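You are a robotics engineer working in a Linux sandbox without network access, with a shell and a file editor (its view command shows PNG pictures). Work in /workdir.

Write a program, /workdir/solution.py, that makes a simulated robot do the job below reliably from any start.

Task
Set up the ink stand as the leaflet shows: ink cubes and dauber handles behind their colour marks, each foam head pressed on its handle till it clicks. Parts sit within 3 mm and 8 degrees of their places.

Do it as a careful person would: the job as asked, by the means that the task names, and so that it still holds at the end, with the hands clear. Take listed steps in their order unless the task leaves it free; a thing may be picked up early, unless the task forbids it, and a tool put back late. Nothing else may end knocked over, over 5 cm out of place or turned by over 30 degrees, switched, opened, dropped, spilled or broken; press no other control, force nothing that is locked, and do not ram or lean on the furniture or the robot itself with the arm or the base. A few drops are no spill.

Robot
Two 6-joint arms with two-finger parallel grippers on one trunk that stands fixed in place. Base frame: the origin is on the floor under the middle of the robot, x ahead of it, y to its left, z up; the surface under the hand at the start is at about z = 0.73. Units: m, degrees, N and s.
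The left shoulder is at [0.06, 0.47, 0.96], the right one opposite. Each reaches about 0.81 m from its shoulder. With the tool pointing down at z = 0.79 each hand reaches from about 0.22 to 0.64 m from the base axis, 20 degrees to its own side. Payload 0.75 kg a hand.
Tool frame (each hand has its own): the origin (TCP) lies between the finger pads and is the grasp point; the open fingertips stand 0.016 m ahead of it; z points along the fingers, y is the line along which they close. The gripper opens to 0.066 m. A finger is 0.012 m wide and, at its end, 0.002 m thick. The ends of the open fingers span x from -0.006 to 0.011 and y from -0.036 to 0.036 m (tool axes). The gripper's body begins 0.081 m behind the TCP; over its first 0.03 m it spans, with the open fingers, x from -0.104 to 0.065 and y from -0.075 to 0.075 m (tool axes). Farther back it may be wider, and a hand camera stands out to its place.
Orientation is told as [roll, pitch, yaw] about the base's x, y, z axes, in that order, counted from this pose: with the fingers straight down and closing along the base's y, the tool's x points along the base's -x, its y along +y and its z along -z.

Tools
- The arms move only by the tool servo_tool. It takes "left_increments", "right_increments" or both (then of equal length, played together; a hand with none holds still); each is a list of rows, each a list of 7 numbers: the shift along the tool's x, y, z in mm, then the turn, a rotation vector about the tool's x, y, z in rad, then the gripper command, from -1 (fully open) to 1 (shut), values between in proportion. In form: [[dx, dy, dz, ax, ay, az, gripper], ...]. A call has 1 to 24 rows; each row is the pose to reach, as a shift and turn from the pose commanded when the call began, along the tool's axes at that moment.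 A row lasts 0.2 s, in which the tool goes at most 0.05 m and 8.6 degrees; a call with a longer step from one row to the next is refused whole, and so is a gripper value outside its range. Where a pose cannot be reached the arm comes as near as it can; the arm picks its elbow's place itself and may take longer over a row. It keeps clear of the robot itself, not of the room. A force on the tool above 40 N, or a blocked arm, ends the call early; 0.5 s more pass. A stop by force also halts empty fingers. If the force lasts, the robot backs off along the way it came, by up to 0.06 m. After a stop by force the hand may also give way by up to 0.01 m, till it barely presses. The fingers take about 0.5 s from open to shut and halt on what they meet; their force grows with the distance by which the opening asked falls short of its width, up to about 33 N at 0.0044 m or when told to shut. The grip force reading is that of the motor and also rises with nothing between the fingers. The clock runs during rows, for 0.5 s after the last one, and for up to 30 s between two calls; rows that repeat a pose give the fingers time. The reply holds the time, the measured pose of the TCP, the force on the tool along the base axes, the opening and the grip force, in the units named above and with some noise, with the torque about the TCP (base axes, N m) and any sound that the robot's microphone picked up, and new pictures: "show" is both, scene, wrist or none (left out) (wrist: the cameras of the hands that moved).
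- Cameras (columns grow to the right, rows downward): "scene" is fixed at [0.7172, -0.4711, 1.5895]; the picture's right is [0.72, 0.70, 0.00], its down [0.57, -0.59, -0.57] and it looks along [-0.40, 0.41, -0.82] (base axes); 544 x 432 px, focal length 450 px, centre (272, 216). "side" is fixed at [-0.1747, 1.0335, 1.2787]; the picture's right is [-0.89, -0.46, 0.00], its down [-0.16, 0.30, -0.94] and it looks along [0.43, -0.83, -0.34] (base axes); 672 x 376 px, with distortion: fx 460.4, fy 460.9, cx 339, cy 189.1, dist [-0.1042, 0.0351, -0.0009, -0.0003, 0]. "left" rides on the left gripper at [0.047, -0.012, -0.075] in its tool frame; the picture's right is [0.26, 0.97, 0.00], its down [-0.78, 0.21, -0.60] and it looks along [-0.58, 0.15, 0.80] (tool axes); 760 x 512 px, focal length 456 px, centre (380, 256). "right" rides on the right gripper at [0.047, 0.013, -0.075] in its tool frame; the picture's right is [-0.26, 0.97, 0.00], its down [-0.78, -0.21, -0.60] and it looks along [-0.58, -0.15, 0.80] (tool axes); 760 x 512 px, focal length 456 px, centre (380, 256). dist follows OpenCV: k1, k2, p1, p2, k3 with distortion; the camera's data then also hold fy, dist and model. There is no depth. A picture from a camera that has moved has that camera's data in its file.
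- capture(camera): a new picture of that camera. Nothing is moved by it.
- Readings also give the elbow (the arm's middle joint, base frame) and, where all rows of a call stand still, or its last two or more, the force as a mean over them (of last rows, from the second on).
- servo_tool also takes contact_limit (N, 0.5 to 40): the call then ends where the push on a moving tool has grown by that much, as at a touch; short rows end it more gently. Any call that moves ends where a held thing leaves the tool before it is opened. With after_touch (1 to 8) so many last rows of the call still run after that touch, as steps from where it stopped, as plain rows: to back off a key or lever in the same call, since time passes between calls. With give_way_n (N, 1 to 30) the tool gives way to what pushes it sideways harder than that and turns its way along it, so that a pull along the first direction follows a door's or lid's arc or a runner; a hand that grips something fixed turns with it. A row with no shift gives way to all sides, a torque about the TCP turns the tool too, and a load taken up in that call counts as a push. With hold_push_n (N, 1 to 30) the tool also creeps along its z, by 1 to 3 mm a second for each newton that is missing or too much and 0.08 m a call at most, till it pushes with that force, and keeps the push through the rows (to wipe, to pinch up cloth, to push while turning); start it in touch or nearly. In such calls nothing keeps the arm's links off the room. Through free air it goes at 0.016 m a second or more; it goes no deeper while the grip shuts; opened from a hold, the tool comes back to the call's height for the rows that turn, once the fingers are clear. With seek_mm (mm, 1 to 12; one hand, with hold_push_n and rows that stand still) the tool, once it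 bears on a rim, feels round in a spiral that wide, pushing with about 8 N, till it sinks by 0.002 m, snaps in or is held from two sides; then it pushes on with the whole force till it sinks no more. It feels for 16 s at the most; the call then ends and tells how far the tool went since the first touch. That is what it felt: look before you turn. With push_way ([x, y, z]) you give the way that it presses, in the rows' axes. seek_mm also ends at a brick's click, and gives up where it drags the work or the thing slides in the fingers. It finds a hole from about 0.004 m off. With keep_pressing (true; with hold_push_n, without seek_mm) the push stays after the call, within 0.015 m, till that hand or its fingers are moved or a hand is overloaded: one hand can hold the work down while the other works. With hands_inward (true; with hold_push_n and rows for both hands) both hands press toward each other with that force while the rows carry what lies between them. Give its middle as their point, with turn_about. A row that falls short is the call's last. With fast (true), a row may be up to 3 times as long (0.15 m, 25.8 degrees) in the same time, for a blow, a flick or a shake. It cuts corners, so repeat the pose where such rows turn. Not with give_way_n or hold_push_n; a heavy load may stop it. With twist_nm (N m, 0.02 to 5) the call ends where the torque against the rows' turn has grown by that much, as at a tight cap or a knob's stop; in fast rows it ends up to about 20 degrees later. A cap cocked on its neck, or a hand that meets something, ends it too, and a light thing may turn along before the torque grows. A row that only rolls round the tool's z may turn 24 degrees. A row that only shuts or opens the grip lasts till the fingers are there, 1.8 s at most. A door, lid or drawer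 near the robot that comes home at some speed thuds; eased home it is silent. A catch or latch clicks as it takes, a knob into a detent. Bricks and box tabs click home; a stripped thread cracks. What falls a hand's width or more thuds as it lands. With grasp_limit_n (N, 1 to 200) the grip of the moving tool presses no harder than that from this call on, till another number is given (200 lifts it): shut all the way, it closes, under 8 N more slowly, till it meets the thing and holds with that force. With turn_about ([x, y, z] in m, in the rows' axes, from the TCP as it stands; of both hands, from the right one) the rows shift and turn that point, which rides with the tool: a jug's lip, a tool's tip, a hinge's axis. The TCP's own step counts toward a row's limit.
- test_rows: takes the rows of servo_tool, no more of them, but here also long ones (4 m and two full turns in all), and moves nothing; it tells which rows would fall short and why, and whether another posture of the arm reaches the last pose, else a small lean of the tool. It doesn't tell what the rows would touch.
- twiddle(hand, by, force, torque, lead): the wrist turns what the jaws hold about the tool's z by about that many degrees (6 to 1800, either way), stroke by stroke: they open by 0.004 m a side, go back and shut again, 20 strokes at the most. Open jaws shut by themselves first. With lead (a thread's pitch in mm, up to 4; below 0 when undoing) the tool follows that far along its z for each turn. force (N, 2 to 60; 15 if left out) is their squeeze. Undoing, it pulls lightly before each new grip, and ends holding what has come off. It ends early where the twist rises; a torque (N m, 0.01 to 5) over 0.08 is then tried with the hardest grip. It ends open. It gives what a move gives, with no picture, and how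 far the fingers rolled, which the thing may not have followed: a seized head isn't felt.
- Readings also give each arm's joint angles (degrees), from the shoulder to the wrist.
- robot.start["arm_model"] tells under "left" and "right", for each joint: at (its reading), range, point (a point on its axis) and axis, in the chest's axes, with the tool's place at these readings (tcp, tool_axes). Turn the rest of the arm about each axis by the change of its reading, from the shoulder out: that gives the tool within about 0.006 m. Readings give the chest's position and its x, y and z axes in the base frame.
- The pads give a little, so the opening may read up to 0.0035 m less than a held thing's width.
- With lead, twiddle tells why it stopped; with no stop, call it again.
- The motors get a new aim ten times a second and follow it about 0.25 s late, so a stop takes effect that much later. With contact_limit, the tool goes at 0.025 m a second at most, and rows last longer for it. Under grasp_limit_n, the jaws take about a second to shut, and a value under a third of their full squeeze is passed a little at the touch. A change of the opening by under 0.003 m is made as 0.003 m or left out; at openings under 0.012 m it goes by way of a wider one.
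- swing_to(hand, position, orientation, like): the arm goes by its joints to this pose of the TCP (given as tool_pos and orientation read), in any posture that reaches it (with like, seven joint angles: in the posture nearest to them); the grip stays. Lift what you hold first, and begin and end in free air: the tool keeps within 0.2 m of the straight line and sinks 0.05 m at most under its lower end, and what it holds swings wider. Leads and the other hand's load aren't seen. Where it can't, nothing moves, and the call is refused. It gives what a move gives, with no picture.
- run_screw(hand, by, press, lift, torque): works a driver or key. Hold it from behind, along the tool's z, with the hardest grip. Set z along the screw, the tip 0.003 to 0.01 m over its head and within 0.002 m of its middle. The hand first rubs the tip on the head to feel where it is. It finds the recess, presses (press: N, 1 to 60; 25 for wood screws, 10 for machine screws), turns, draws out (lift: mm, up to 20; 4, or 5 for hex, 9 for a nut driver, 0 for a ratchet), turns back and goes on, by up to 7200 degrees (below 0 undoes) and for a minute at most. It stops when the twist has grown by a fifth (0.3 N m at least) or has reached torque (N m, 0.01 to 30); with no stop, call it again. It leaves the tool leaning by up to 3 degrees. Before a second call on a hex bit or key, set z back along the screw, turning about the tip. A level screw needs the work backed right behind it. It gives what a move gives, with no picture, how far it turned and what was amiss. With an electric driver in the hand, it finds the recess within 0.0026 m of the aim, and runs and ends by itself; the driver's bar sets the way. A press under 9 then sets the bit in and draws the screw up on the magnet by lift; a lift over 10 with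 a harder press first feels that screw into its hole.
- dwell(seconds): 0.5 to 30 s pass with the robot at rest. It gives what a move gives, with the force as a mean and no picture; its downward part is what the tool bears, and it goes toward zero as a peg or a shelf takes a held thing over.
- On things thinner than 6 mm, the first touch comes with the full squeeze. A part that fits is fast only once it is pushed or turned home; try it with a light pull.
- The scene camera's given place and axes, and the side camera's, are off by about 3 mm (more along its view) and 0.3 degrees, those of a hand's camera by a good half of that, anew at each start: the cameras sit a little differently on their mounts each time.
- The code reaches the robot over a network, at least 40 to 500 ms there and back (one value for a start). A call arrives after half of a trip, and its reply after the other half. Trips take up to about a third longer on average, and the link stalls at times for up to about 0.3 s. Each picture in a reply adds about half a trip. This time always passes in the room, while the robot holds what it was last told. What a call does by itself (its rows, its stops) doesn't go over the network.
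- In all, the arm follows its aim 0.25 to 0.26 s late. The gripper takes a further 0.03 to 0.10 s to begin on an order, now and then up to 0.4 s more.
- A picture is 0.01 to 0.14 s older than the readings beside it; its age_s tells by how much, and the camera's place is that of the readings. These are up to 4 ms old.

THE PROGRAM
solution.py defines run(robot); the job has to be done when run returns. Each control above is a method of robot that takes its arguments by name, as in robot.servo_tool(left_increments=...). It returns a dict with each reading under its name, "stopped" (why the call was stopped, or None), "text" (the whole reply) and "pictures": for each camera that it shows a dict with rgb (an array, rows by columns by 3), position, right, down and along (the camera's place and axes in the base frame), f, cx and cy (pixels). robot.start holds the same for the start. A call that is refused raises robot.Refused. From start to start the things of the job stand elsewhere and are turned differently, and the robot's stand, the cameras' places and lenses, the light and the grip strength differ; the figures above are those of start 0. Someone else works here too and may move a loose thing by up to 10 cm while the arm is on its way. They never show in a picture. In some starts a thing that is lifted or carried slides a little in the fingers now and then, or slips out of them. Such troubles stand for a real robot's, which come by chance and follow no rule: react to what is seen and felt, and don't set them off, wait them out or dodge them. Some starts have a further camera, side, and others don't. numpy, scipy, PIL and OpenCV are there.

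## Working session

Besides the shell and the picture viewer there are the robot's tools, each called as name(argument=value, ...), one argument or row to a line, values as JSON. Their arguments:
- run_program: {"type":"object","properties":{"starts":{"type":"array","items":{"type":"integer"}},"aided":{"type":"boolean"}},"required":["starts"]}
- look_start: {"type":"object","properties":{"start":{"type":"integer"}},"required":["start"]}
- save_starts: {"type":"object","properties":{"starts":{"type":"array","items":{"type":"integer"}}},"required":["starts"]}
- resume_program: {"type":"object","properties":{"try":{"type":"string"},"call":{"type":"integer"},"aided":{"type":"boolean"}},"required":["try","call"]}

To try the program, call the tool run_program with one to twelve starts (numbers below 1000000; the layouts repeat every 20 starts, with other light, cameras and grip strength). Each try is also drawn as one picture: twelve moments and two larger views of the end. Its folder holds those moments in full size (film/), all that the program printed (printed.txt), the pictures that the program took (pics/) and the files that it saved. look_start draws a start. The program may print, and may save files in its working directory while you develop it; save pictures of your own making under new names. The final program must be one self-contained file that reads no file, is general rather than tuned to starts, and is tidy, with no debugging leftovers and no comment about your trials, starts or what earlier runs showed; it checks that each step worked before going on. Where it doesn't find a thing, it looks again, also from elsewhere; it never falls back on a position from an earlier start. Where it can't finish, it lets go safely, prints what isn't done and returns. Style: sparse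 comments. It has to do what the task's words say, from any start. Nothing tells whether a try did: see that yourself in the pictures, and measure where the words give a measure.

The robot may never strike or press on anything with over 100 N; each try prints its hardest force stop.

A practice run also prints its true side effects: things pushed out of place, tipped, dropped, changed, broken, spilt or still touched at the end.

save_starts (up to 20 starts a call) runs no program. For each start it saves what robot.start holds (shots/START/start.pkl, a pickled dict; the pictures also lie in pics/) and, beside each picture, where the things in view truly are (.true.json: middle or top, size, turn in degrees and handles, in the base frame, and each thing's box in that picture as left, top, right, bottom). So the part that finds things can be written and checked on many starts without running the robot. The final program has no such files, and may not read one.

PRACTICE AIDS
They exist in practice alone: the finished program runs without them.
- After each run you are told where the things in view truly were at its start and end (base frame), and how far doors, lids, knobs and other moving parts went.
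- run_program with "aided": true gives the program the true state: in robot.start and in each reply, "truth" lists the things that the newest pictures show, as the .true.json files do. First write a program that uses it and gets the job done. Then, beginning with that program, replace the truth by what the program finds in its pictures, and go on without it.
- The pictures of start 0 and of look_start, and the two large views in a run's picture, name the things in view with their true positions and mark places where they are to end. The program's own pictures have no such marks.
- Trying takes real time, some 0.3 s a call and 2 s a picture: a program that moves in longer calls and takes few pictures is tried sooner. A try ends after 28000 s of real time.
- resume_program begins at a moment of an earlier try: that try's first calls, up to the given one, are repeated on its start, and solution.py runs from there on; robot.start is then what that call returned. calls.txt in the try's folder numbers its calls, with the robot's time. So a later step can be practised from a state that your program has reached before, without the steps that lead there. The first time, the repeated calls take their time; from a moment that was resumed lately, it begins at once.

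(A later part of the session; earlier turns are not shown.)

```bash
cd /workdir && ls && wc -l src/*.py dev/*.py && cat build.sh && cat src/a_core.py
```

```text
build.sh
dev
pics
runs
shots
solution.py
src
start0
v
   325 src/a_core.py
   248 src/b_things.py
   157 src/c_find.py
   173 src/d_hand.py
   157 src/e_plan.py
   105 src/f_scene.py
   218 src/g_job.py
    63 dev/base.py
    28 dev/c1.py
     9 dev/c2.py
     7 dev/c3.py
    40 dev/c4.py
    39 dev/dims.py
    32 dev/f1.py
    18 dev/f2.py
    22 dev/g1.py
    76 dev/g2.py
    45 dev/g3.py
    27 dev/h1.py
    13 dev/h2.py
    38 dev/lib.py
     6 dev/m1.py
    20 dev/m2.py
    25 dev/m3.py
    14 dev/m4.py
    16 dev/m5.py
    20 dev/noise0.py
    28 dev/noise1.py
    66 dev/overlay.py
     5 dev/p1.py
     4 dev/p2.py
     9 dev/p3.py
     8 dev/p4.py
    11 dev/p5.py
     9 dev/p6.py
     7 dev/p7.py
    17 dev/p8.py
    11 dev/plot.py
    41 dev/press0.py
    21 dev/q1.py
     4 dev/sh.py
    32 dev/survey0.py
    19 dev/sv.py
    18 dev/t1.py
    24 dev/t2.py
    25 dev/t3.py
  2300 total
#!/bin/bash
# ./build.sh [final | runs/NNN_startS/stateK.pkl]
cd /workdir; rm -f dev/RESUME
if [ "$1" = final ]; then cat src/*.py | grep -v '#D$' > solution.py
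else cat src/*.py dev/overlay.py > solution.py; [ -n "$1" ] && echo $1 > dev/RESUME; fi
python -c "compile(open('solution.py').read(),'s','exec')"
import copy
import itertools
from dataclasses import dataclass

import cv2
import numpy as np
from numpy.linalg import norm
from scipy import ndimage
from scipy.optimize import linear_sum_assignment
from scipy.spatial.transform import Rotation

DEG, MM = np.pi / 180, 0.001
EX, EY, EZ = np.eye(3)
DOWN = np.diag([-1.0, 1.0, -1.0])
JOINTS = [0, 1, 3, 4, 5, 6]
GRID = 0.02
MAT_Z = 0.739
OPPONENT = np.array([[0.33, 0.34, 0.33], [1.2, -1.2, 0], [0.6, 0.6, -1.2]], 'f4')


# ---------------------------------------------------------------- geometry

def rot(w):
    return cv2.Rodrigues(np.asarray(w, float))[0]


def log(R):
    return Rotation.from_matrix(R).as_rotvec()


def unit(v):
    return v / np.maximum(norm(v, axis=-1, keepdims=True), 1e-12)


def pose(p=(0, 0, 0), R=np.eye(3)):
    T = np.eye(4)
    T[:3, :3], T[:3, 3] = R, p
    return T


def flat_pose(x, y, z=0.0, yaw=0.0):
    return pose((x, y, z), rot(EZ * yaw))


def inv(T):
    return pose(-T[:3, :3].T @ T[:3, 3], T[:3, :3].T)


def apply(T, P):
    return np.asarray(P) @ T[:3, :3].T + T[:3, 3]


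def shifted(T, d):
    return pose(T[:3, 3] + d, T[:3, :3])


def nudged(T, x):
    return pose(T[:3, 3] + x[:3], rot(x[3:]) @ T[:3, :3])


def diff(A, B):
    return np.r_[A[:3, 3] - B[:3, 3], log(A[:3, :3] @ B[:3, :3].T)]


def yaw_of(T):
    return np.arctan2(T[1, 0], T[0, 0])


def wrap(a, period=2 * np.pi):
    return (a + period / 2) % period - period / 2


def angle(a, b):
    return np.arccos(np.clip(unit(a) @ unit(b), -1, 1))


def turn_onto(a, b):
    return rot(unit(np.cross(a, b) + 1e-10 * EX) * angle(a, b))


def robust(e, scale):
    return 1 / (1 + (e / scale) ** 2) ** 2


class Chain:
    def __init__(self, start, side):
        model = start['arm_model'][side]
        chest = np.array([0, 0, start['chest position'][2]])
        self.at = np.radians(model['at'])[JOINTS]
        self.limits = np.radians(model['range'])[JOINTS]
        self.points = np.array(model['point'])[JOINTS] + chest
        self.axes = unit(np.array(model['axis'])[JOINTS])
        axes = Rotation.from_matrix(np.array(model['tool_axes']).T).as_matrix()
        self.tool = pose(np.array(model['tcp']) + chest, axes)
        self.shoulder = self.points[1]
        self.hand_length = norm(self.tool[:3, 3] - self.points[4])

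    def frames(self, q):
        R, t, axes, points = np.eye(3), np.zeros(3), np.empty((6, 3)), np.empty((6, 3))
        for i in range(6):
            axes[i], points[i] = R @ self.axes[i], R @ self.points[i] + t
            R = R @ rot(self.axes[i] * (q[i] - self.at[i]))
            t = points[i] - R @ self.points[i]
        return pose(t, R) @ self.tool, axes, points

    def fk(self, q):
        return self.frames(q)[0]

    def jacobian(self, q):
        T, axes, points = self.frames(q)
        return T, np.vstack([np.cross(axes, T[:3, 3] - points).T, axes.T])

    def ik(self, T, q):
        q = np.array(q, float)
        for _ in range(50):
            now, J = self.jacobian(q)
            e = diff(T, now)
            if np.abs(e).max() < 2e-6:
                return q
            step = np.linalg.solve(J.T @ J + 1e-6 * np.eye(6), J.T @ e)
            q += step * min(1, 0.35 / np.abs(step).max())
        return None


# ---------------------------------------------------------------- pictures

def camera_pose(pic):
    axes = np.array([pic['right'], pic['down'], pic['along']]).T
    return pose(pic['position'], Rotation.from_matrix(axes).as_matrix())


class View:
    """A picture with the pose T of its camera in the mat's frame (z = 0 on the mat)."""

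    def __init__(self, pic, T):
        self.rgb, self.T = np.ascontiguousarray(pic['rgb']), T
        self.f, self.centre = pic['f'], np.array([pic['cx'], pic['cy']]) - 0.5
        self.image = cv2.GaussianBlur(self.rgb.astype('f4') @ OPPONENT.T, (0, 0), 0.8)
        self.hidden, self.chroma = np.zeros(self.rgb.shape[:2], bool), None

    @property
    def eye(self):
        return self.T[:3, 3]

    def at(self, T):
        other = copy.copy(self)
        other.T = T
        return other

    def local_rays(self, uv):
        return np.c_[(np.atleast_2d(uv) - self.centre) / self.f, np.ones(len(np.atleast_2d(uv)))]

    def project(self, P):
        C = (np.asarray(P) - self.eye) @ self.T[:3, :3]
        return C[..., :2] / np.maximum(C[..., 2:], 1e-3) * self.f + self.centre

    def on_plane(self, uv, z):
        d = self.local_rays(uv) @ self.T[:3, :3].T
        return self.eye + d * (z - self.eye[2]) / np.minimum(d[:, 2:], -1e-3)

    def sample(self, uv, image=None):
        image = self.image if image is None else image
        uv = np.asarray(uv, 'f4')
        flat = uv.reshape(-1, 1, 2) if uv.ndim < 3 else uv
        out = cv2.remap(image, flat, None, cv2.INTER_LINEAR, borderMode=cv2.BORDER_REPLICATE)
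        return out.reshape(uv.shape[:-1] + image.shape[2:])

    def sees(self, uv, margin=4):
        h, w = self.hidden.shape
        u, v = uv[..., 0], uv[..., 1]
        inside = (u > margin) & (u < w - 1 - margin) & (v > margin) & (v < h - 1 - margin)
        return inside & ~self.hidden[np.clip(v + 0.5, 0, h - 1).astype(int),
                                     np.clip(u + 0.5, 0, w - 1).astype(int)]


def grid_ridges(view):
    """Points and normals of the thin bright lines on the grey mat."""
    G = cv2.GaussianBlur(np.log(view.rgb.astype('f4').mean(2) + 10), (0, 0), 1.2)
    gx, gy = (cv2.Sobel(G, cv2.CV_32F, *o) / 8 for o in ((1, 0), (0, 1)))
    xx, xy, yy = (cv2.Sobel(G, cv2.CV_32F, *o) / 4 for o in ((2, 0), (1, 1), (0, 2)))
    low = (xx + yy) / 2 - np.hypot((xx - yy) / 2, xy)
    w = np.maximum(-low, 0) * (xx + yy < 0)
    th = np.arctan2(cv2.GaussianBlur(-2 * xy * w, (0, 0), 2.5),
                    cv2.GaussianBlur((yy - xx) * w, (0, 0), 2.5)) / 2
    nx, ny = np.cos(th), np.sin(th)
    bend = xx * nx * nx + 2 * xy * nx * ny + yy * ny * ny
    t = -(gx * nx + gy * ny) / np.minimum(bend, -1e-6)
    r, g, b = cv2.split(cv2.medianBlur(view.rgb, 7).astype('f4'))
    grey = (r < 1.3 * b) & (r > 0.62 * b) & (np.abs(2 * g / (r + b + 1) - 1) < 0.12) & (g > 35) & (g < 225)
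    ok = cv2.erode((grey & ~view.hidden).astype('u1'), np.ones((5, 5), 'u1'), borderValue=0) > 0
    ok &= (bend < -0.005) & (bend < 0.8 * low) & (np.abs(t * nx) < 0.55) & (np.abs(t * ny) < 0.55)
    v, u = np.nonzero(ok)
    n = np.c_[nx[ok], ny[ok]]
    uv = np.c_[u, v] + t[ok][:, None] * n
    if len(uv) == 0:
        return uv, n
    keep = np.linspace(0, len(uv) - 1, min(len(uv), 30000)).astype(int)
    uv, n = uv[keep], n[keep]
    before, at, after = (view.sample(uv + k * n, G) for k in (-4, 0, 4))
    lo, hi = at - np.maximum(before, after), at - np.minimum(before, after)
    keep = (lo > 0.018) & (lo > 0.4 * hi)
    return uv[keep], n[keep]


def line_planes(view, uv, n):
    return unit(np.cross(view.local_rays(uv), np.c_[-n[:, 1], n[:, 0], np.zeros(len(n))]))


def refine_on_grid(view, uv, n, T, prior, info, scales):
    """Camera pose that puts the ridge points on grid lines: (pose, information, share, count)."""
    rays, planes = view.local_rays(uv), line_planes(view, uv, n)
    M = planes @ T[:3, :3].T
    across = (np.abs(M[:, 1]) >= np.abs(M[:, 0])).astype(int)
    keep = (np.abs(M[:, :2]).min(1) < 0.09) & ((rays @ T[2, :3]) < -0.3)
    rays, across = rays[keep], across[keep]
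    if len(rays) < 60:
        return None
    i, E = np.arange(len(rays)), np.eye(3)[across]
    for scale in scales:
        d = rays @ T[:3, :3].T
        s = (d[:, :2] / -d[:, 2:])[i, across]
        slope = (E + s[:, None] * EZ) / -d[:, 2:]
        pixel = T[2, 3] * norm((slope @ T[:3, :3])[:, :2], axis=1) / view.f
        e = wrap(T[:2, 3][across] + T[2, 3] * s, GRID) / pixel
        J = np.c_[E + s[:, None] * EZ, T[2, 3] * np.cross(d, slope)] / pixel[:, None]
        Jw = J * robust(e, scale)[:, None] * 0.5
        T = nudged(T, np.linalg.solve(Jw.T @ J + info, info @ diff(prior, T) - Jw.T @ e))
    return T, Jw.T @ J, np.mean(np.abs(e) < 1), np.sum(np.abs(e) < 1)


def search_grid(view, uv, n, T):
    """Lock onto the grid from a pose that may be off by several degrees."""
    if len(uv) < 400:
        return None
    planes, R = line_planes(view, uv, n), T[:3, :3]
    line = np.cross(planes @ R.T, EZ)
    R = rot(-EZ * np.angle(np.exp(4j * np.arctan2(line[:, 1], line[:, 0])).sum()) / 4) @ R
    for scale in (0.15, 0.1, 0.07, 0.05, 0.035, 0.035, 0.025, 0.025):
        M = planes @ R.T
        E = np.eye(3)[(np.abs(M[:, 1]) < np.abs(M[:, 0])).astype(int)]
        e, J = (M * E).sum(1), np.cross(M, E)
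        Jw = J * robust(e, scale)[:, None]
        R = rot(-np.linalg.solve(Jw.T @ J + 0.1 * np.eye(3), Jw.T @ e)) @ R
    keep = np.nonzero((np.abs(e) < 0.08) & (view.local_rays(uv) @ R[2] < -0.3))[0]
    if len(keep) < 300:
        return None
    keep = keep[np.linspace(0, len(keep) - 1, 700).astype(int)]
    rays, across = view.local_rays(uv[keep]), E[keep, 0].astype(int)
    heights = T[2, 3] + np.arange(-0.024, 0.025, 0.002)
    best = (0, None)
    for a in np.arange(-3, 3.1, 0.5) * DEG:
        for b in np.arange(-3, 3.1, 0.5) * DEG:
            Q = rot((a, b, 0)) @ R
            d = rays @ Q.T
            s = (d[:, :2] / -d[:, 2:])[np.arange(len(d)), across]
            sums = np.exp(2j * np.pi / GRID * heights[:, None] * s) @ np.eye(2)[across]
            k = np.abs(sums).sum(1).argmax()
            if np.abs(sums[k]).sum() > best[0]:
                xy = T[:2, 3] + wrap(-np.angle(sums[k]) / (2 * np.pi) * GRID - T[:2, 3], GRID)
                best = np.abs(sums[k]).sum(), pose((*xy, heights[k]), Q)
    return refine_on_grid(view, uv, n, best[1], best[1], np.eye(6), (3, 2, 1.5, 1, 0.7, 0.5, 0.5))


class Calibration:
    """True tool and camera poses in the mat's frame from the joint readings.

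    x: joint offsets (6), shift and turn of the arm's foot (6), of the camera's mount (6)."""
    PRIOR = np.r_[np.array([0.01, 0.7, 0.7, 4, 2.5, 4]) * DEG, 0.05, 0.05, 0.008, 0.3 * DEG, 0.3 * DEG,
                  10 * DEG, [0.002] * 3, [0.2 * DEG] * 3]
    PLAY = np.diag(np.r_[[0.0007] * 3, [0.17 * DEG] * 3] ** 2)

    def __init__(self, chain, mount):
        self.chain, self.nominal_mount = chain, mount
        self.x, self.P = np.zeros(18), np.diag(self.PRIOR ** 2)
        self.count = 0

    def foot(self, x=None):
        x = self.x if x is None else x
        return pose(x[6:9] + self.chain.shoulder - EZ * MAT_Z, rot(x[9:12])) @ pose(-self.chain.shoulder)

    def mount(self, x=None):
        return nudged(self.nominal_mount, (self.x if x is None else x)[12:])

    def tool(self, q, x=None):
        x = self.x if x is None else x
        return self.foot(x) @ self.chain.fk(q + x[:6])

    def joints(self, T, near):
        q = self.chain.ik(inv(self.foot()) @ T, near + self.x[:6])
        return None if q is None else q - self.x[:6]

    def camera(self, q, x=None):
        x = self.x if x is None else x
        T = self.tool(q, x) @ self.mount(x)
        return T, np.array([diff(self.tool(q, y) @ self.mount(y), T) for y in x + 1e-5 * np.eye(18)]).T / 1e-5

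    def learn(self, q, seen, info):
        x, noise = self.x, self.PLAY + np.linalg.inv(info + np.eye(6))
        for _ in range(3 if self.count < 6 else 1):
            T, H = self.camera(q, x)
            K = self.P @ H.T @ np.linalg.inv(H @ self.P @ H.T + noise)
            x = self.x + K @ (diff(seen, T) + H @ (x - self.x))
        self.x, self.P = x, self.P - K @ H @ self.P
        self.count += 1

    def locate(self, view, q, learn=True):
        """Set the view's pose and its uncertainty from the readings and the mat's grid."""
        T, H = self.camera(q)
        spread = H @ self.P @ H.T + self.PLAY
        info = np.linalg.inv(spread)
        view.T, view.info, view.locked = T, info, False
        uv, n = grid_ridges(view)
        fit = None
        if self.count >= 2 and len(uv):
            fit = refine_on_grid(view, uv, n, T, T, info, (8, 6, 4, 3, 2, 1.5, 1, 0.7, 0.5, 0.5))
        if (fit is None or fit[2] < 0.8) and self.count < 8:
            fit = search_grid(view, uv, n, T)
        if fit is None or fit[2] < 0.7 or fit[3] < 150:
            return
        options = [shifted(fit[0], (i * GRID, j * GRID, 0)) for i in (-1, 0, 1) for j in (-1, 0, 1)]
        misfits = [diff(o, T) @ info @ diff(o, T) for o in options]
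        if min(misfits) < 150:
            view.T, view.info, view.locked = options[np.argmin(misfits)], info + fit[1], True
            if learn and fit[3] > 600 and min(misfits) < 60:
                self.learn(q, view.T, fit[1])
```

```bash
cd /workdir && cat src/b_things.py src/c_find.py
```

```text
# ---------------------------------------------------------------- shapes (in mm)

def box(x, y, z0, z1, length, width):
    return x, y, (z0 + z1) / 2, length / 2, width / 2, (z1 - z0) / 2, 0


def rod(x, y, z0, z1, radius):
    return x, y, (z0 + z1) / 2, radius, radius, (z1 - z0) / 2, 1


def line(a, b, step=3.0, inset=1.5):
    """Edge samples as rows of point and tangent."""
    a, d = np.array(a, float), np.subtract(b, a, dtype=float)
    t = np.linspace(inset, norm(d) - inset, max(2, int(norm(d) / step + 0.01)))
    return np.c_[a + t[:, None] * unit(d), np.tile(unit(d), (len(t), 1))]


def frame(x, y, z, length, width, step=3.0, inset=1.5):
    corners = [(x + i * length / 2, y + j * width / 2, z) for i, j in ((1, 1), (-1, 1), (-1, -1), (1, -1))]
    return np.vstack([line(corners[k - 1], corners[k], step, inset) for k in range(4)])


def ring(x, y, z, radius, step=2.0):
    a = np.linspace(0, 2 * np.pi, int(2 * np.pi * radius / step), endpoint=False)
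    return np.c_[x + radius * np.cos(a), y + radius * np.sin(a), z + 0 * a, -np.sin(a), np.cos(a), 0 * a]


def flanks(eye, x, y, z0, z1, radius):
    d = eye[:2] - (x, y)
    if norm(d) < 1.2 * radius:
        return np.zeros((0, 6))
    sides = np.arctan2(d[1], d[0]) + np.array([-1, 1]) * np.arccos(radius / norm(d))
    feet = np.c_[x + radius * np.cos(sides), y + radius * np.sin(sides)]
    return np.vstack([line((*p, z0), (*p, z1), 2.0, 1.0) for p in feet])


def dome(eye, z, radius, height):
    scale = np.array([radius, radius, height])
    d = (eye - EZ * z) / scale
    edge = ring(0, 0, 1 / norm(d), np.sqrt(1 - 1 / (d @ d)), 0.12).reshape(-1, 3) @ turn_onto(EZ, d).T
    edge = (edge * scale).reshape(-1, 6) + (0, 0, z, 0, 0, 0)
    return edge[edge[:, 2] > z]


class Shape:
    def __init__(self, name, solids, edges, period=0.0, rods=(), domes=(), paint=()):
        self.name, self.period, self.rods, self.domes = name, period, rods, domes
        self.edges, self.paint = np.vstack(edges), np.array(paint) * MM
        solids = np.array(solids, float)
        self.centres, self.halves, self.round = solids[:, :3] * MM, solids[:, 3:6] * MM, solids[:, 6] > 0
        self.low, self.high = (self.centres - self.halves).min(0), (self.centres + self.halves).max(0)
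        self.corners = np.array(list(itertools.product(*zip(self.low, self.high))))

    def outline(self, eye):
        rows = np.vstack([self.edges] + [flanks(eye / MM, *r) for r in self.rods]
                         + [dome(eye / MM, *d) for d in self.domes])
        return rows[:, :3] * MM, rows[:, 3:]

    def distance(self, P):
        d = np.abs(P[..., None, :] - self.centres)
        d[..., self.round, :2] = norm(d[..., self.round, :2], axis=-1, keepdims=True) * (1, 0)
        d -= self.halves
        return (norm(np.maximum(d, 0), axis=-1) + np.minimum(d.max(-1), 0)).min(-1)


COLOURS = ('red', 'orange', 'yellow', 'green', 'blue', 'purple')
SLOTS = 46.0 * (np.arange(6) - 2.5)
PINS = (-148.0, 148.0)
RAIL_Y, POCKET_Y, MARK_Y = 36.0, -24.0, -50.8
FLOOR, DECK, POST, PIN_TOP = 18.0, 24.8, 36.0, 53.0
RAIL_HEIGHT, COLLAR, PEG_TOP = 12.0, 66.0, 71.5

BASE = Shape(
    'base',
    [box(0, 0, 0, FLOOR, 320, 120), box(0, -30.5, FLOOR, DECK, 320, 59)]
    + [rod(x, RAIL_Y, FLOOR, POST, 8) for x in PINS] + [rod(x, RAIL_Y, POST, PIN_TOP, 4) for x in PINS],
    [frame(0, 0, 0, 319.7, 119.7, 6), frame(0, -30.4, DECK, 319.7, 59, 6)]
    + [line((-160, 59.9, 17.8), (160, 59.9, 17.8), 6)] + [line((x, 0, 17.8), (x, 60, 17.8)) for x in (-159.9, 159.9)]
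    + [frame(x, POCKET_Y, DECK, 33.6, 33.6) for x in SLOTS] + [frame(x, MARK_Y, DECK, 32.3, 10.6, 3, 4) for x in SLOTS]
    + [ring(x, RAIL_Y, z, r) for x in PINS for z, r in ((FLOOR, 7.9), (POST, 7.9), (PIN_TOP, 2.6))],
    2 * np.pi, rods=[(x, RAIL_Y, *r) for x in PINS for r in ((FLOOR, POST, 7.9), (POST, PIN_TOP - 2, 3.9))])
RAIL = Shape(
    'rail', [box(0, 0, 0, RAIL_HEIGHT, 320, 32)],
    [frame(0, 0, z, 319.8, 31.8, 4) for z in (0, 11.8)]
    + [ring(x, 0, 11.8, 9.3) for x in SLOTS] + [ring(x, 0, 11.8, 4.6) for x in PINS], np.pi)
HANDLE = Shape(
    'handle', [rod(0, 0, 0, 58, 8.5), rod(0, 0, 58, 62, 10), rod(0, 0, 62, COLLAR, 12), rod(0, 0, COLLAR, PEG_TOP, 4)],
    [ring(0, 0, z, r, 1.7) for z, r in ((1.6, 8.5), (36.2, 8.5), (COLLAR, 12.05), (COLLAR, 3.95), (PEG_TOP, 2.8))],
    rods=[(0, 0, 2, 57, 8.5), (0, 0, COLLAR, PEG_TOP - 1, 3.95)],
    paint=np.vstack([ring(0, 0, z, 8.5)[:, :3] for z in (40, 44, 48, 52)]))
HEAD = Shape(
    'head', [rod(0, 0, 0, 16, 13.2), rod(0, 0, 16, 20, 10), rod(0, 0, 20, 23, 5)],
    [ring(0, 0, 0, 13.4), ring(0, 0, 10.3, 13.3, 1.5)], rods=[(0, 0, 0, 13.5, 13.3)], domes=[(13.5, 13.2, 10.3)],
    paint=np.vstack([ring(0, 0, z, r)[:, :3] for z, r in ((15, 13), (19, 11.2), (22, 7.5))]))
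CUBE = Shape(
    'cube', [box(0, 0, 0, 23, 31.6, 31.6)],
    [frame(0, 0, z, s, s, 2.5, 3) for z, s in ((1.5, 32.1), (12, 31.5), (22.4, 32), (23.2, 27.5), (23.2, 23.45))]
    + [line((x, y, 2), (x, y, 21)) for x in (-15.6, 15.6) for y in (-15.6, 15.6)], np.pi / 2,
    paint=np.vstack([frame(0, 0, z, s, s, 3, 3)[:, :3] for z, s in ((17, 32), (23.2, 19))]))


class Thing:
    def __init__(self, shape, T, colour=None):
        self.shape, self.T, self.colour = shape, T, colour
        self.seated, self.paint, self.score = False, None, 0.0

    def __str__(self):
        return self.shape.name if self.colour is None else f'{COLOURS[self.colour]} {self.shape.name}'

    @property
    def middle(self):
        return apply(self.T, (self.shape.low + self.shape.high) / 2)

    @property
    def corners(self):
        return apply(self.T, self.shape.corners)

    def distance(self, P, within=0.0):
        """Signed distance of points; those farther off than `within` only get that much."""
        L = apply(inv(self.T), P)
        near = ((L > self.shape.low - within) & (L < self.shape.high + within)).all(-1)
        d = np.full(L.shape[:-1], within)
        d[near] = np.minimum(self.shape.distance(L[near]), within)
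        return d


# Convex pieces of a finger in the tool frame, as (x, inner y, outer y, z), y counted from the opening.
FINGER = MM * np.array([
    [(-2, 0, 1.5, 16), (8, 0, 2, 16.5), (21, 4, 26, -43), (-30, 9.5, 24, -50), (-24.5, 6, 24, -61.5)],
    [(15, 4, 20, -35), (26, 4.5, 25, -44), (29, 4.5, 25, -52.5), (23, 4.5, 24, -62.5), (-24, 6, 24, -62)],
    [(20.5, 4.5, 25, -61.5), (19.5, 4.5, 26, -72), (0, 4.5, 24, -75), (-20, 6, 24, -75), (-20, 6, 24, -61)]])


def finger_mask(view, mount, width, margin):
    view, mask = view.at(mount), np.zeros(view.hidden.shape, 'u1')
    for piece in FINGER:
        for side in (-1, 1):
            P = np.vstack([np.c_[piece[:, 0], side * (width / 2 + piece[:, k]), piece[:, 3]] for k in (1, 2)])
            cv2.fillConvexPoly(mask, cv2.convexHull(view.project(P).astype('i4')), 1)
    return cv2.dilate(mask, cv2.getStructuringElement(cv2.MORPH_ELLIPSE, (2 * margin + 1,) * 2)) > 0


# ---------------------------------------------------------------- fitting shapes to pictures

STEPS = MM * np.r_[1.5, 3, np.arange(5, 30, 3), np.arange(32, 170, 5)]


def unhidden(view, W, things):
    along = W[:, None] + STEPS[:, None] * unit(view.eye - W)[:, None]
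    free = np.ones(len(W), bool)
    if len(W):
        low, high = along.min((0, 1)), along.max((0, 1))
        for thing in things:
            if (thing.corners.max(0) > low).all() and (thing.corners.min(0) < high).all():
                free &= thing.distance(along).min(-1) > -0.3 * MM
    return free


def in_sight(view, W, things):
    ok = view.sees(view.project(W))
    ok[ok] = unhidden(view, W[ok], things)
    return ok


def visible_edges(thing, view, things, test=in_sight):
    P, D = thing.shape.outline(apply(inv(thing.T), view.eye))
    ok = test(view, apply(thing.T, P), {thing, *things})
    return P[ok], D[ok]


def edge_geometry(view, T, P, D):
    """World points, their pixels, the edges' normals in the picture and pixels per metre across them."""
    W = apply(T, P)
    N = np.cross(W - view.eye, D @ T[:3, :3].T)
    n = N @ view.T[:3, :2]
    gain = N / (norm(n, axis=1) * ((W - view.eye) @ view.T[:3, 2]) / view.f + 1e-15)[:, None]
    return W, view.project(W), unit(n), gain


def contrast(a, b):
    s = norm(a - b, axis=-1)
    return s * s / (s * s + 14 ** 2)


def square(span, step):
    k = np.arange(-span, span + step / 2, step)
    return np.array([(x, y, 0) for x in k for y in k])


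def search(thing, views, things, shifts, yaws=(0.0,), width=1.2):
    """Of these shifts and turns, take the one with which the thing's edges meet the most contrast."""
    edges = [(view, *visible_edges(thing, view, things, unhidden)) for view in views]
    best = -np.inf, thing.T
    for yaw in yaws:
        T, score = nudged(thing.T, np.r_[0, 0, 0, 0, 0, yaw]), np.zeros(len(shifts))
        for view, P, D in edges:
            if len(P):
                every = slice(None, None, len(P) // 200 + 1)
                W, _, n, _ = edge_geometry(view, T, P[every], D[every])
                uv = view.project(W + shifts[:, None])
                found = contrast(view.sample(uv + width * n), view.sample(uv - width * n))
                score += every.step * (view.sees(uv) * (found - 0.3)).sum(1)
        best = max(best, (score.max(), shifted(T, shifts[score.argmax()])), key=lambda b: b[0])
    thing.T = best[1]


def edge_offsets(view, uv, n, reach):
    """Offset of the likeliest edge along each normal, and its contrast."""
    s = np.arange(-reach - 1.5, reach + 1.6, 0.5)
    profile = view.sample(uv[:, None] + s[:, None] * n[:, None])
    slope, s = norm(profile[:, 4:] - profile[:, :-4], axis=-1), s[2:-2]
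    peak = (slope[:, 1:-1] >= slope[:, :-2]) & (slope[:, 1:-1] > slope[:, 2:])
    strength = peak * contrast(slope[:, 1:-1, None], 0)
    k = (strength * np.sqrt(slope[:, 1:-1]) * np.exp(-2 * (s[1:-1] / reach) ** 2)).argmax(1)
    a, b, c = (slope[np.arange(len(k)), k + i] for i in range(3))
    return s[k + 1] + 0.25 * np.clip((a - c) / np.minimum(a - 2 * b + c, -1e-6), -1, 1), strength[np.arange(len(k)), k]


def stiffness(shift, rise, lean, turn, R=np.eye(3)):
    """Information matrix of a pose that is known within these spreads, along the axes R."""
    B = np.kron(np.eye(2), R)
    return B @ np.diag(1 / np.r_[np.broadcast_to(shift, 2), rise, np.broadcast_to(lean, 2), turn] ** 2) @ B.T


LEVEL = stiffness(0.02, 1e-6, 1e-5, 0.3)


def fit(thing, views, things, info=LEVEL, reaches=(5, 4, 3, 2, 2), prior=None):
    """Refine the thing's pose on the edges in the views; gives the share of edges found, and their number."""
    prior = thing.T if prior is None else prior
    for k, reach in enumerate(reaches):
        if k % 3 == 0:
            edges = [(view, *visible_edges(thing, view, things)) for view in views]
        rows = [np.zeros((0, 8))]
        for view, P, D in edges:
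            if len(P):
                W, uv, n, gain = edge_geometry(view, thing.T, P, D)
                rows.append(np.c_[gain, np.cross(W - thing.T[:3, 3], gain), np.transpose(edge_offsets(view, uv, n, reach))])
        rows = np.vstack(rows)
        J, e, strength = rows[:, :6], rows[:, 6], rows[:, 7]
        x = np.zeros(6)
        for _ in range(3):
            Jw = J * (strength * robust(e - J @ x, 0.7 * reach))[:, None]
            x = np.linalg.solve(Jw.T @ J + info, Jw.T @ e + info @ diff(prior, thing.T))
        thing.T = nudged(thing.T, x)
    return np.sum(strength * robust(e - J @ x, 2.0)) / max(len(e), 1), len(e)


# ---------------------------------------------------------------- finding things

HUES = np.array([26, 52, 78, 147, 247, 318]) * DEG
VIVID = np.array([0.35, 0.72, 0.6, 0.2, 0.25, 0.25])
TABLE = -0.009


def chroma(view):
    """Hue and saturation of each pixel as a complex number, with the mat as grey."""
    if view.chroma is None:
        r, g, b = cv2.split(np.log(cv2.GaussianBlur(view.rgb.astype('f4'), (0, 0), 1.0) + 8))
        c = (r - g) + 1j * ((r + g) / 2 - b)
        grey = c[(np.abs(c) < 0.22) & (g > 4.3) & (g < 5.3) & ~view.hidden]
        view.chroma = c - (np.median(grey.real) + 1j * np.median(grey.imag) if len(grey) > 3000 else 0)
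    return view.chroma


def nearest_colour(c):
    return np.abs(wrap(np.angle(c)[..., None] - HUES.astype('f4'))).argmin(-1)


def patches(view, mask, least):
    mask = cv2.morphologyEx((mask & ~view.hidden).astype('u1'), cv2.MORPH_OPEN, np.ones((3, 3), 'u1'))
    count, labels, stats, middles = cv2.connectedComponentsWithStats(mask)
    return [(stats[k, 4], middles[k], labels, k) for k in range(1, count) if stats[k, 4] >= least]


def colour_spots(view):
    """(area, colour, pixel) of each vivid patch."""
    c = chroma(view)
    colour = nearest_colour(c)
    vivid = np.abs(c) > VIVID[colour]
    return [(area, k, uv) for k in range(6) for area, uv, *_ in patches(view, vivid & (colour == k), 40)]


def paint(thing, views, things):
    """Median chroma of the thing's painted faces, if they are in plain sight."""
    W, seen, sound = apply(thing.T, thing.shape.paint), [np.zeros(0)], [np.zeros(0, bool)]
    steps = STEPS[:10, None]
    for view in views:
        plain = (thing.distance(W + steps[..., None] * unit(view.eye - W), 0.01) > 0.27 * steps - MM).all(0)
        u, v = np.round(view.project(W[plain & in_sight(view, W, things)])).astype(int).T
        seen.append(chroma(view)[v, u])
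        sound.append(view.rgb[v, u].max(-1) < 250)
    seen, sound = np.concatenate(seen), np.concatenate(sound)
    seen = seen[sound] if sound.sum() >= 8 else seen
    return np.median(seen.real) + 1j * np.median(seen.imag) if len(seen) >= 6 else None


def facing(views, point, margin=-20):
    return [view for view in views if view.sees(view.project(point), margin)]


def find_base(views):
    """Two colour marks at the right distance give a guess, which the edges must bear out."""
    guesses = []
    for view in views:
        marks = [(k, view.on_plane(uv, DECK * MM)[0]) for _, k, uv in colour_spots(view)]
        for (i, a), (j, b) in itertools.permutations(marks, 2):
            if i < j and abs(norm(b - a) - (SLOTS[j] - SLOTS[i]) * MM) < 0.003:
                T = flat_pose(*a[:2], 0, np.arctan2(*(b - a)[1::-1])) @ pose((-SLOTS[i] * MM, -MARK_Y * MM, 0))
                guesses.append(T)
    votes = [sum(norm(diff(T, other) * (1, 1, 1, 0, 0, 0.1)) < 0.008 for other in guesses) for T in guesses]
    for k in np.argsort(votes)[::-1][:12]:
        base = Thing(BASE, guesses[k])
        search(base, views, [], square(0.005, 0.00125), np.arange(-3, 3.1, 0.75) * DEG, 1.5)
        quality, count = fit(base, views, [])
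        if quality > 0.58 and count > 250:
            return base
    return None


def find_rail(views, things):
    best = 0.62, None
    strips = []
    for view in views:
        c = chroma(view)
        brown = (np.abs(np.angle(c) - 50 * DEG) < 9 * DEG) & (np.abs(np.abs(c) - 0.55) < 0.3)
        strips += [(area, view, labels, k) for area, _, labels, k in patches(view, brown, 1500)]
    for _, view, labels, k in sorted(strips, key=lambda s: -s[0])[:10]:
        P = view.on_plane(np.argwhere(labels == k)[::7, ::-1], RAIL_HEIGHT * MM)
        (x, y), (a, b), turn = cv2.minAreaRect(P[:, :2].astype('f4'))
        if not (0.02 < min(a, b) < 0.05 and 0.06 < max(a, b) < 0.36):
            continue
        rail = Thing(RAIL, flat_pose(x, y, 0, (turn + 90 * (b > a)) * DEG))
        search(rail, [view], things, square(0.008, 0.002)[:, :2] @ [rail.T[:3, 1], 3 * rail.T[:3, 0]],
               np.arange(-3, 3.1, 1) * DEG, 2.5)
        search(rail, views, things, np.arange(-0.15, 0.15, 0.001)[:, None] * rail.T[:3, 0], width=2)
        search(rail, views, things, square(0.004, 0.001), np.arange(-2, 2.1, 0.5) * DEG)
        quality, count = fit(rail, views, things)
        if count > 200 and quality > best[0]:
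            best = quality, rail
    return best[1]


# Ways to lie on a flat top: shape, pose, symmetry about the vertical, height of the telling edges.
UPRIGHT = [(HANDLE, np.eye(4), 0, COLLAR * MM), (HEAD, np.eye(4), 0, 0.012), (CUBE, np.eye(4), np.pi / 2, 0.023)]


def edge_map(views, cells):
    """The views' edges, cast on a level grid, as complex numbers with twice the angle of their normal."""
    total, weight = np.zeros(cells.shape[:2], 'c8'), np.full(cells.shape[:2], 0.3, 'f4')
    for view in views:
        coarse = np.argwhere(view.sees(view.project(cells[::8, ::8]))) * 8
        if len(coarse):
            part = tuple(slice(max(a - 8, 0), b + 8) for a, b in zip(coarse.min(0), coarse.max(0)))
            uv = view.project(cells[part])
            seen, image = view.sees(uv), view.sample(uv)
            s = ((cv2.Sobel(image, cv2.CV_32F, 0, 1) + 1j * cv2.Sobel(image, cv2.CV_32F, 1, 0)) ** 2).sum(-1)
            total[part] += seen * s / (np.abs(s) + 70 ** 2)
            weight[part] += seen
    return total / weight


def likely_poses(rest, level, views, area, things, count):
    shape, T, period, height = rest
    cells = np.stack(np.meshgrid(*(np.arange(a, b, MM) for a, b in area), [level + height], indexing='ij'), -1)[:, :, 0]
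    edges, yaws, maps = edge_map(views, cells), np.arange(0, max(period, 1e-6), 6 * DEG), []
    P, D = shape.outline(apply(inv(T), EZ))
    top = np.abs(apply(T, P)[:, 2] - height) < (0.006 if period else 0.0025)
    for yaw in yaws:
        turned, kernel = flat_pose(0, 0, 0, yaw) @ T, np.zeros((91, 91), 'c8')
        along = D[top] @ turned[:2, :3].T @ (1, 1j)
        np.add.at(kernel, tuple(np.round(apply(turned, P[top])[:, :2] / MM + 45).astype(int).T), -along ** 2 / top.sum())
        maps.append(cv2.filter2D(edges.real, -1, kernel.real) + cv2.filter2D(edges.imag, -1, kernel.imag))
    score = np.max(maps, 0)
    peaks = np.argwhere((score == ndimage.maximum_filter(score, 13)) & (score > 0.08))
    for thing in things:
        peaks = peaks[thing.distance(cells[tuple(peaks.T)] * (1, 1, 0) + EZ * (level + 0.008), 0.007) > 0.006]
    return [flat_pose(*cells[i, j, :2], level, yaws[np.argmax([m[i, j] for m in maps])]) @ T
            for i, j in sorted(peaks, key=lambda p: -score[tuple(p)])[:count]]


def rate(part, views, things):
    views = facing(views, part.middle)
    quality, count = fit(part, views, things, reaches=(4, 3, 2, 2))
    part.paint = paint(part, views, [t for t in things if t is not part])
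    vivid = 0.8 if part.paint is None else min(1, 0.4 + abs(part.paint) / 0.4)
    part.score = quality * vivid * min(1, 0.5 + count / 120)
    return part.score


def overlap(a, b):
    return min(a.distance(apply(b.T, b.shape.centres), 0.02).min(), b.distance(apply(a.T, a.shape.centres), 0.02).min()) < 0.008


def find_parts(views, things, rests, area, count, level=0.0):
    """Loose parts in the area besides the known things, the surest first."""
    tries = [Thing(rest[0], T) for rest in rests for T in likely_poses(rest, level, views, area, things, count)]
    found = []
    for part in sorted(tries, key=lambda part: -rate(part, views, things)):
        if part.score > 0.4 and not any(overlap(part, other) for other in things + found):
            if rate(part, views, things + found) > 0.5:
                found.append(part)
    return found
```

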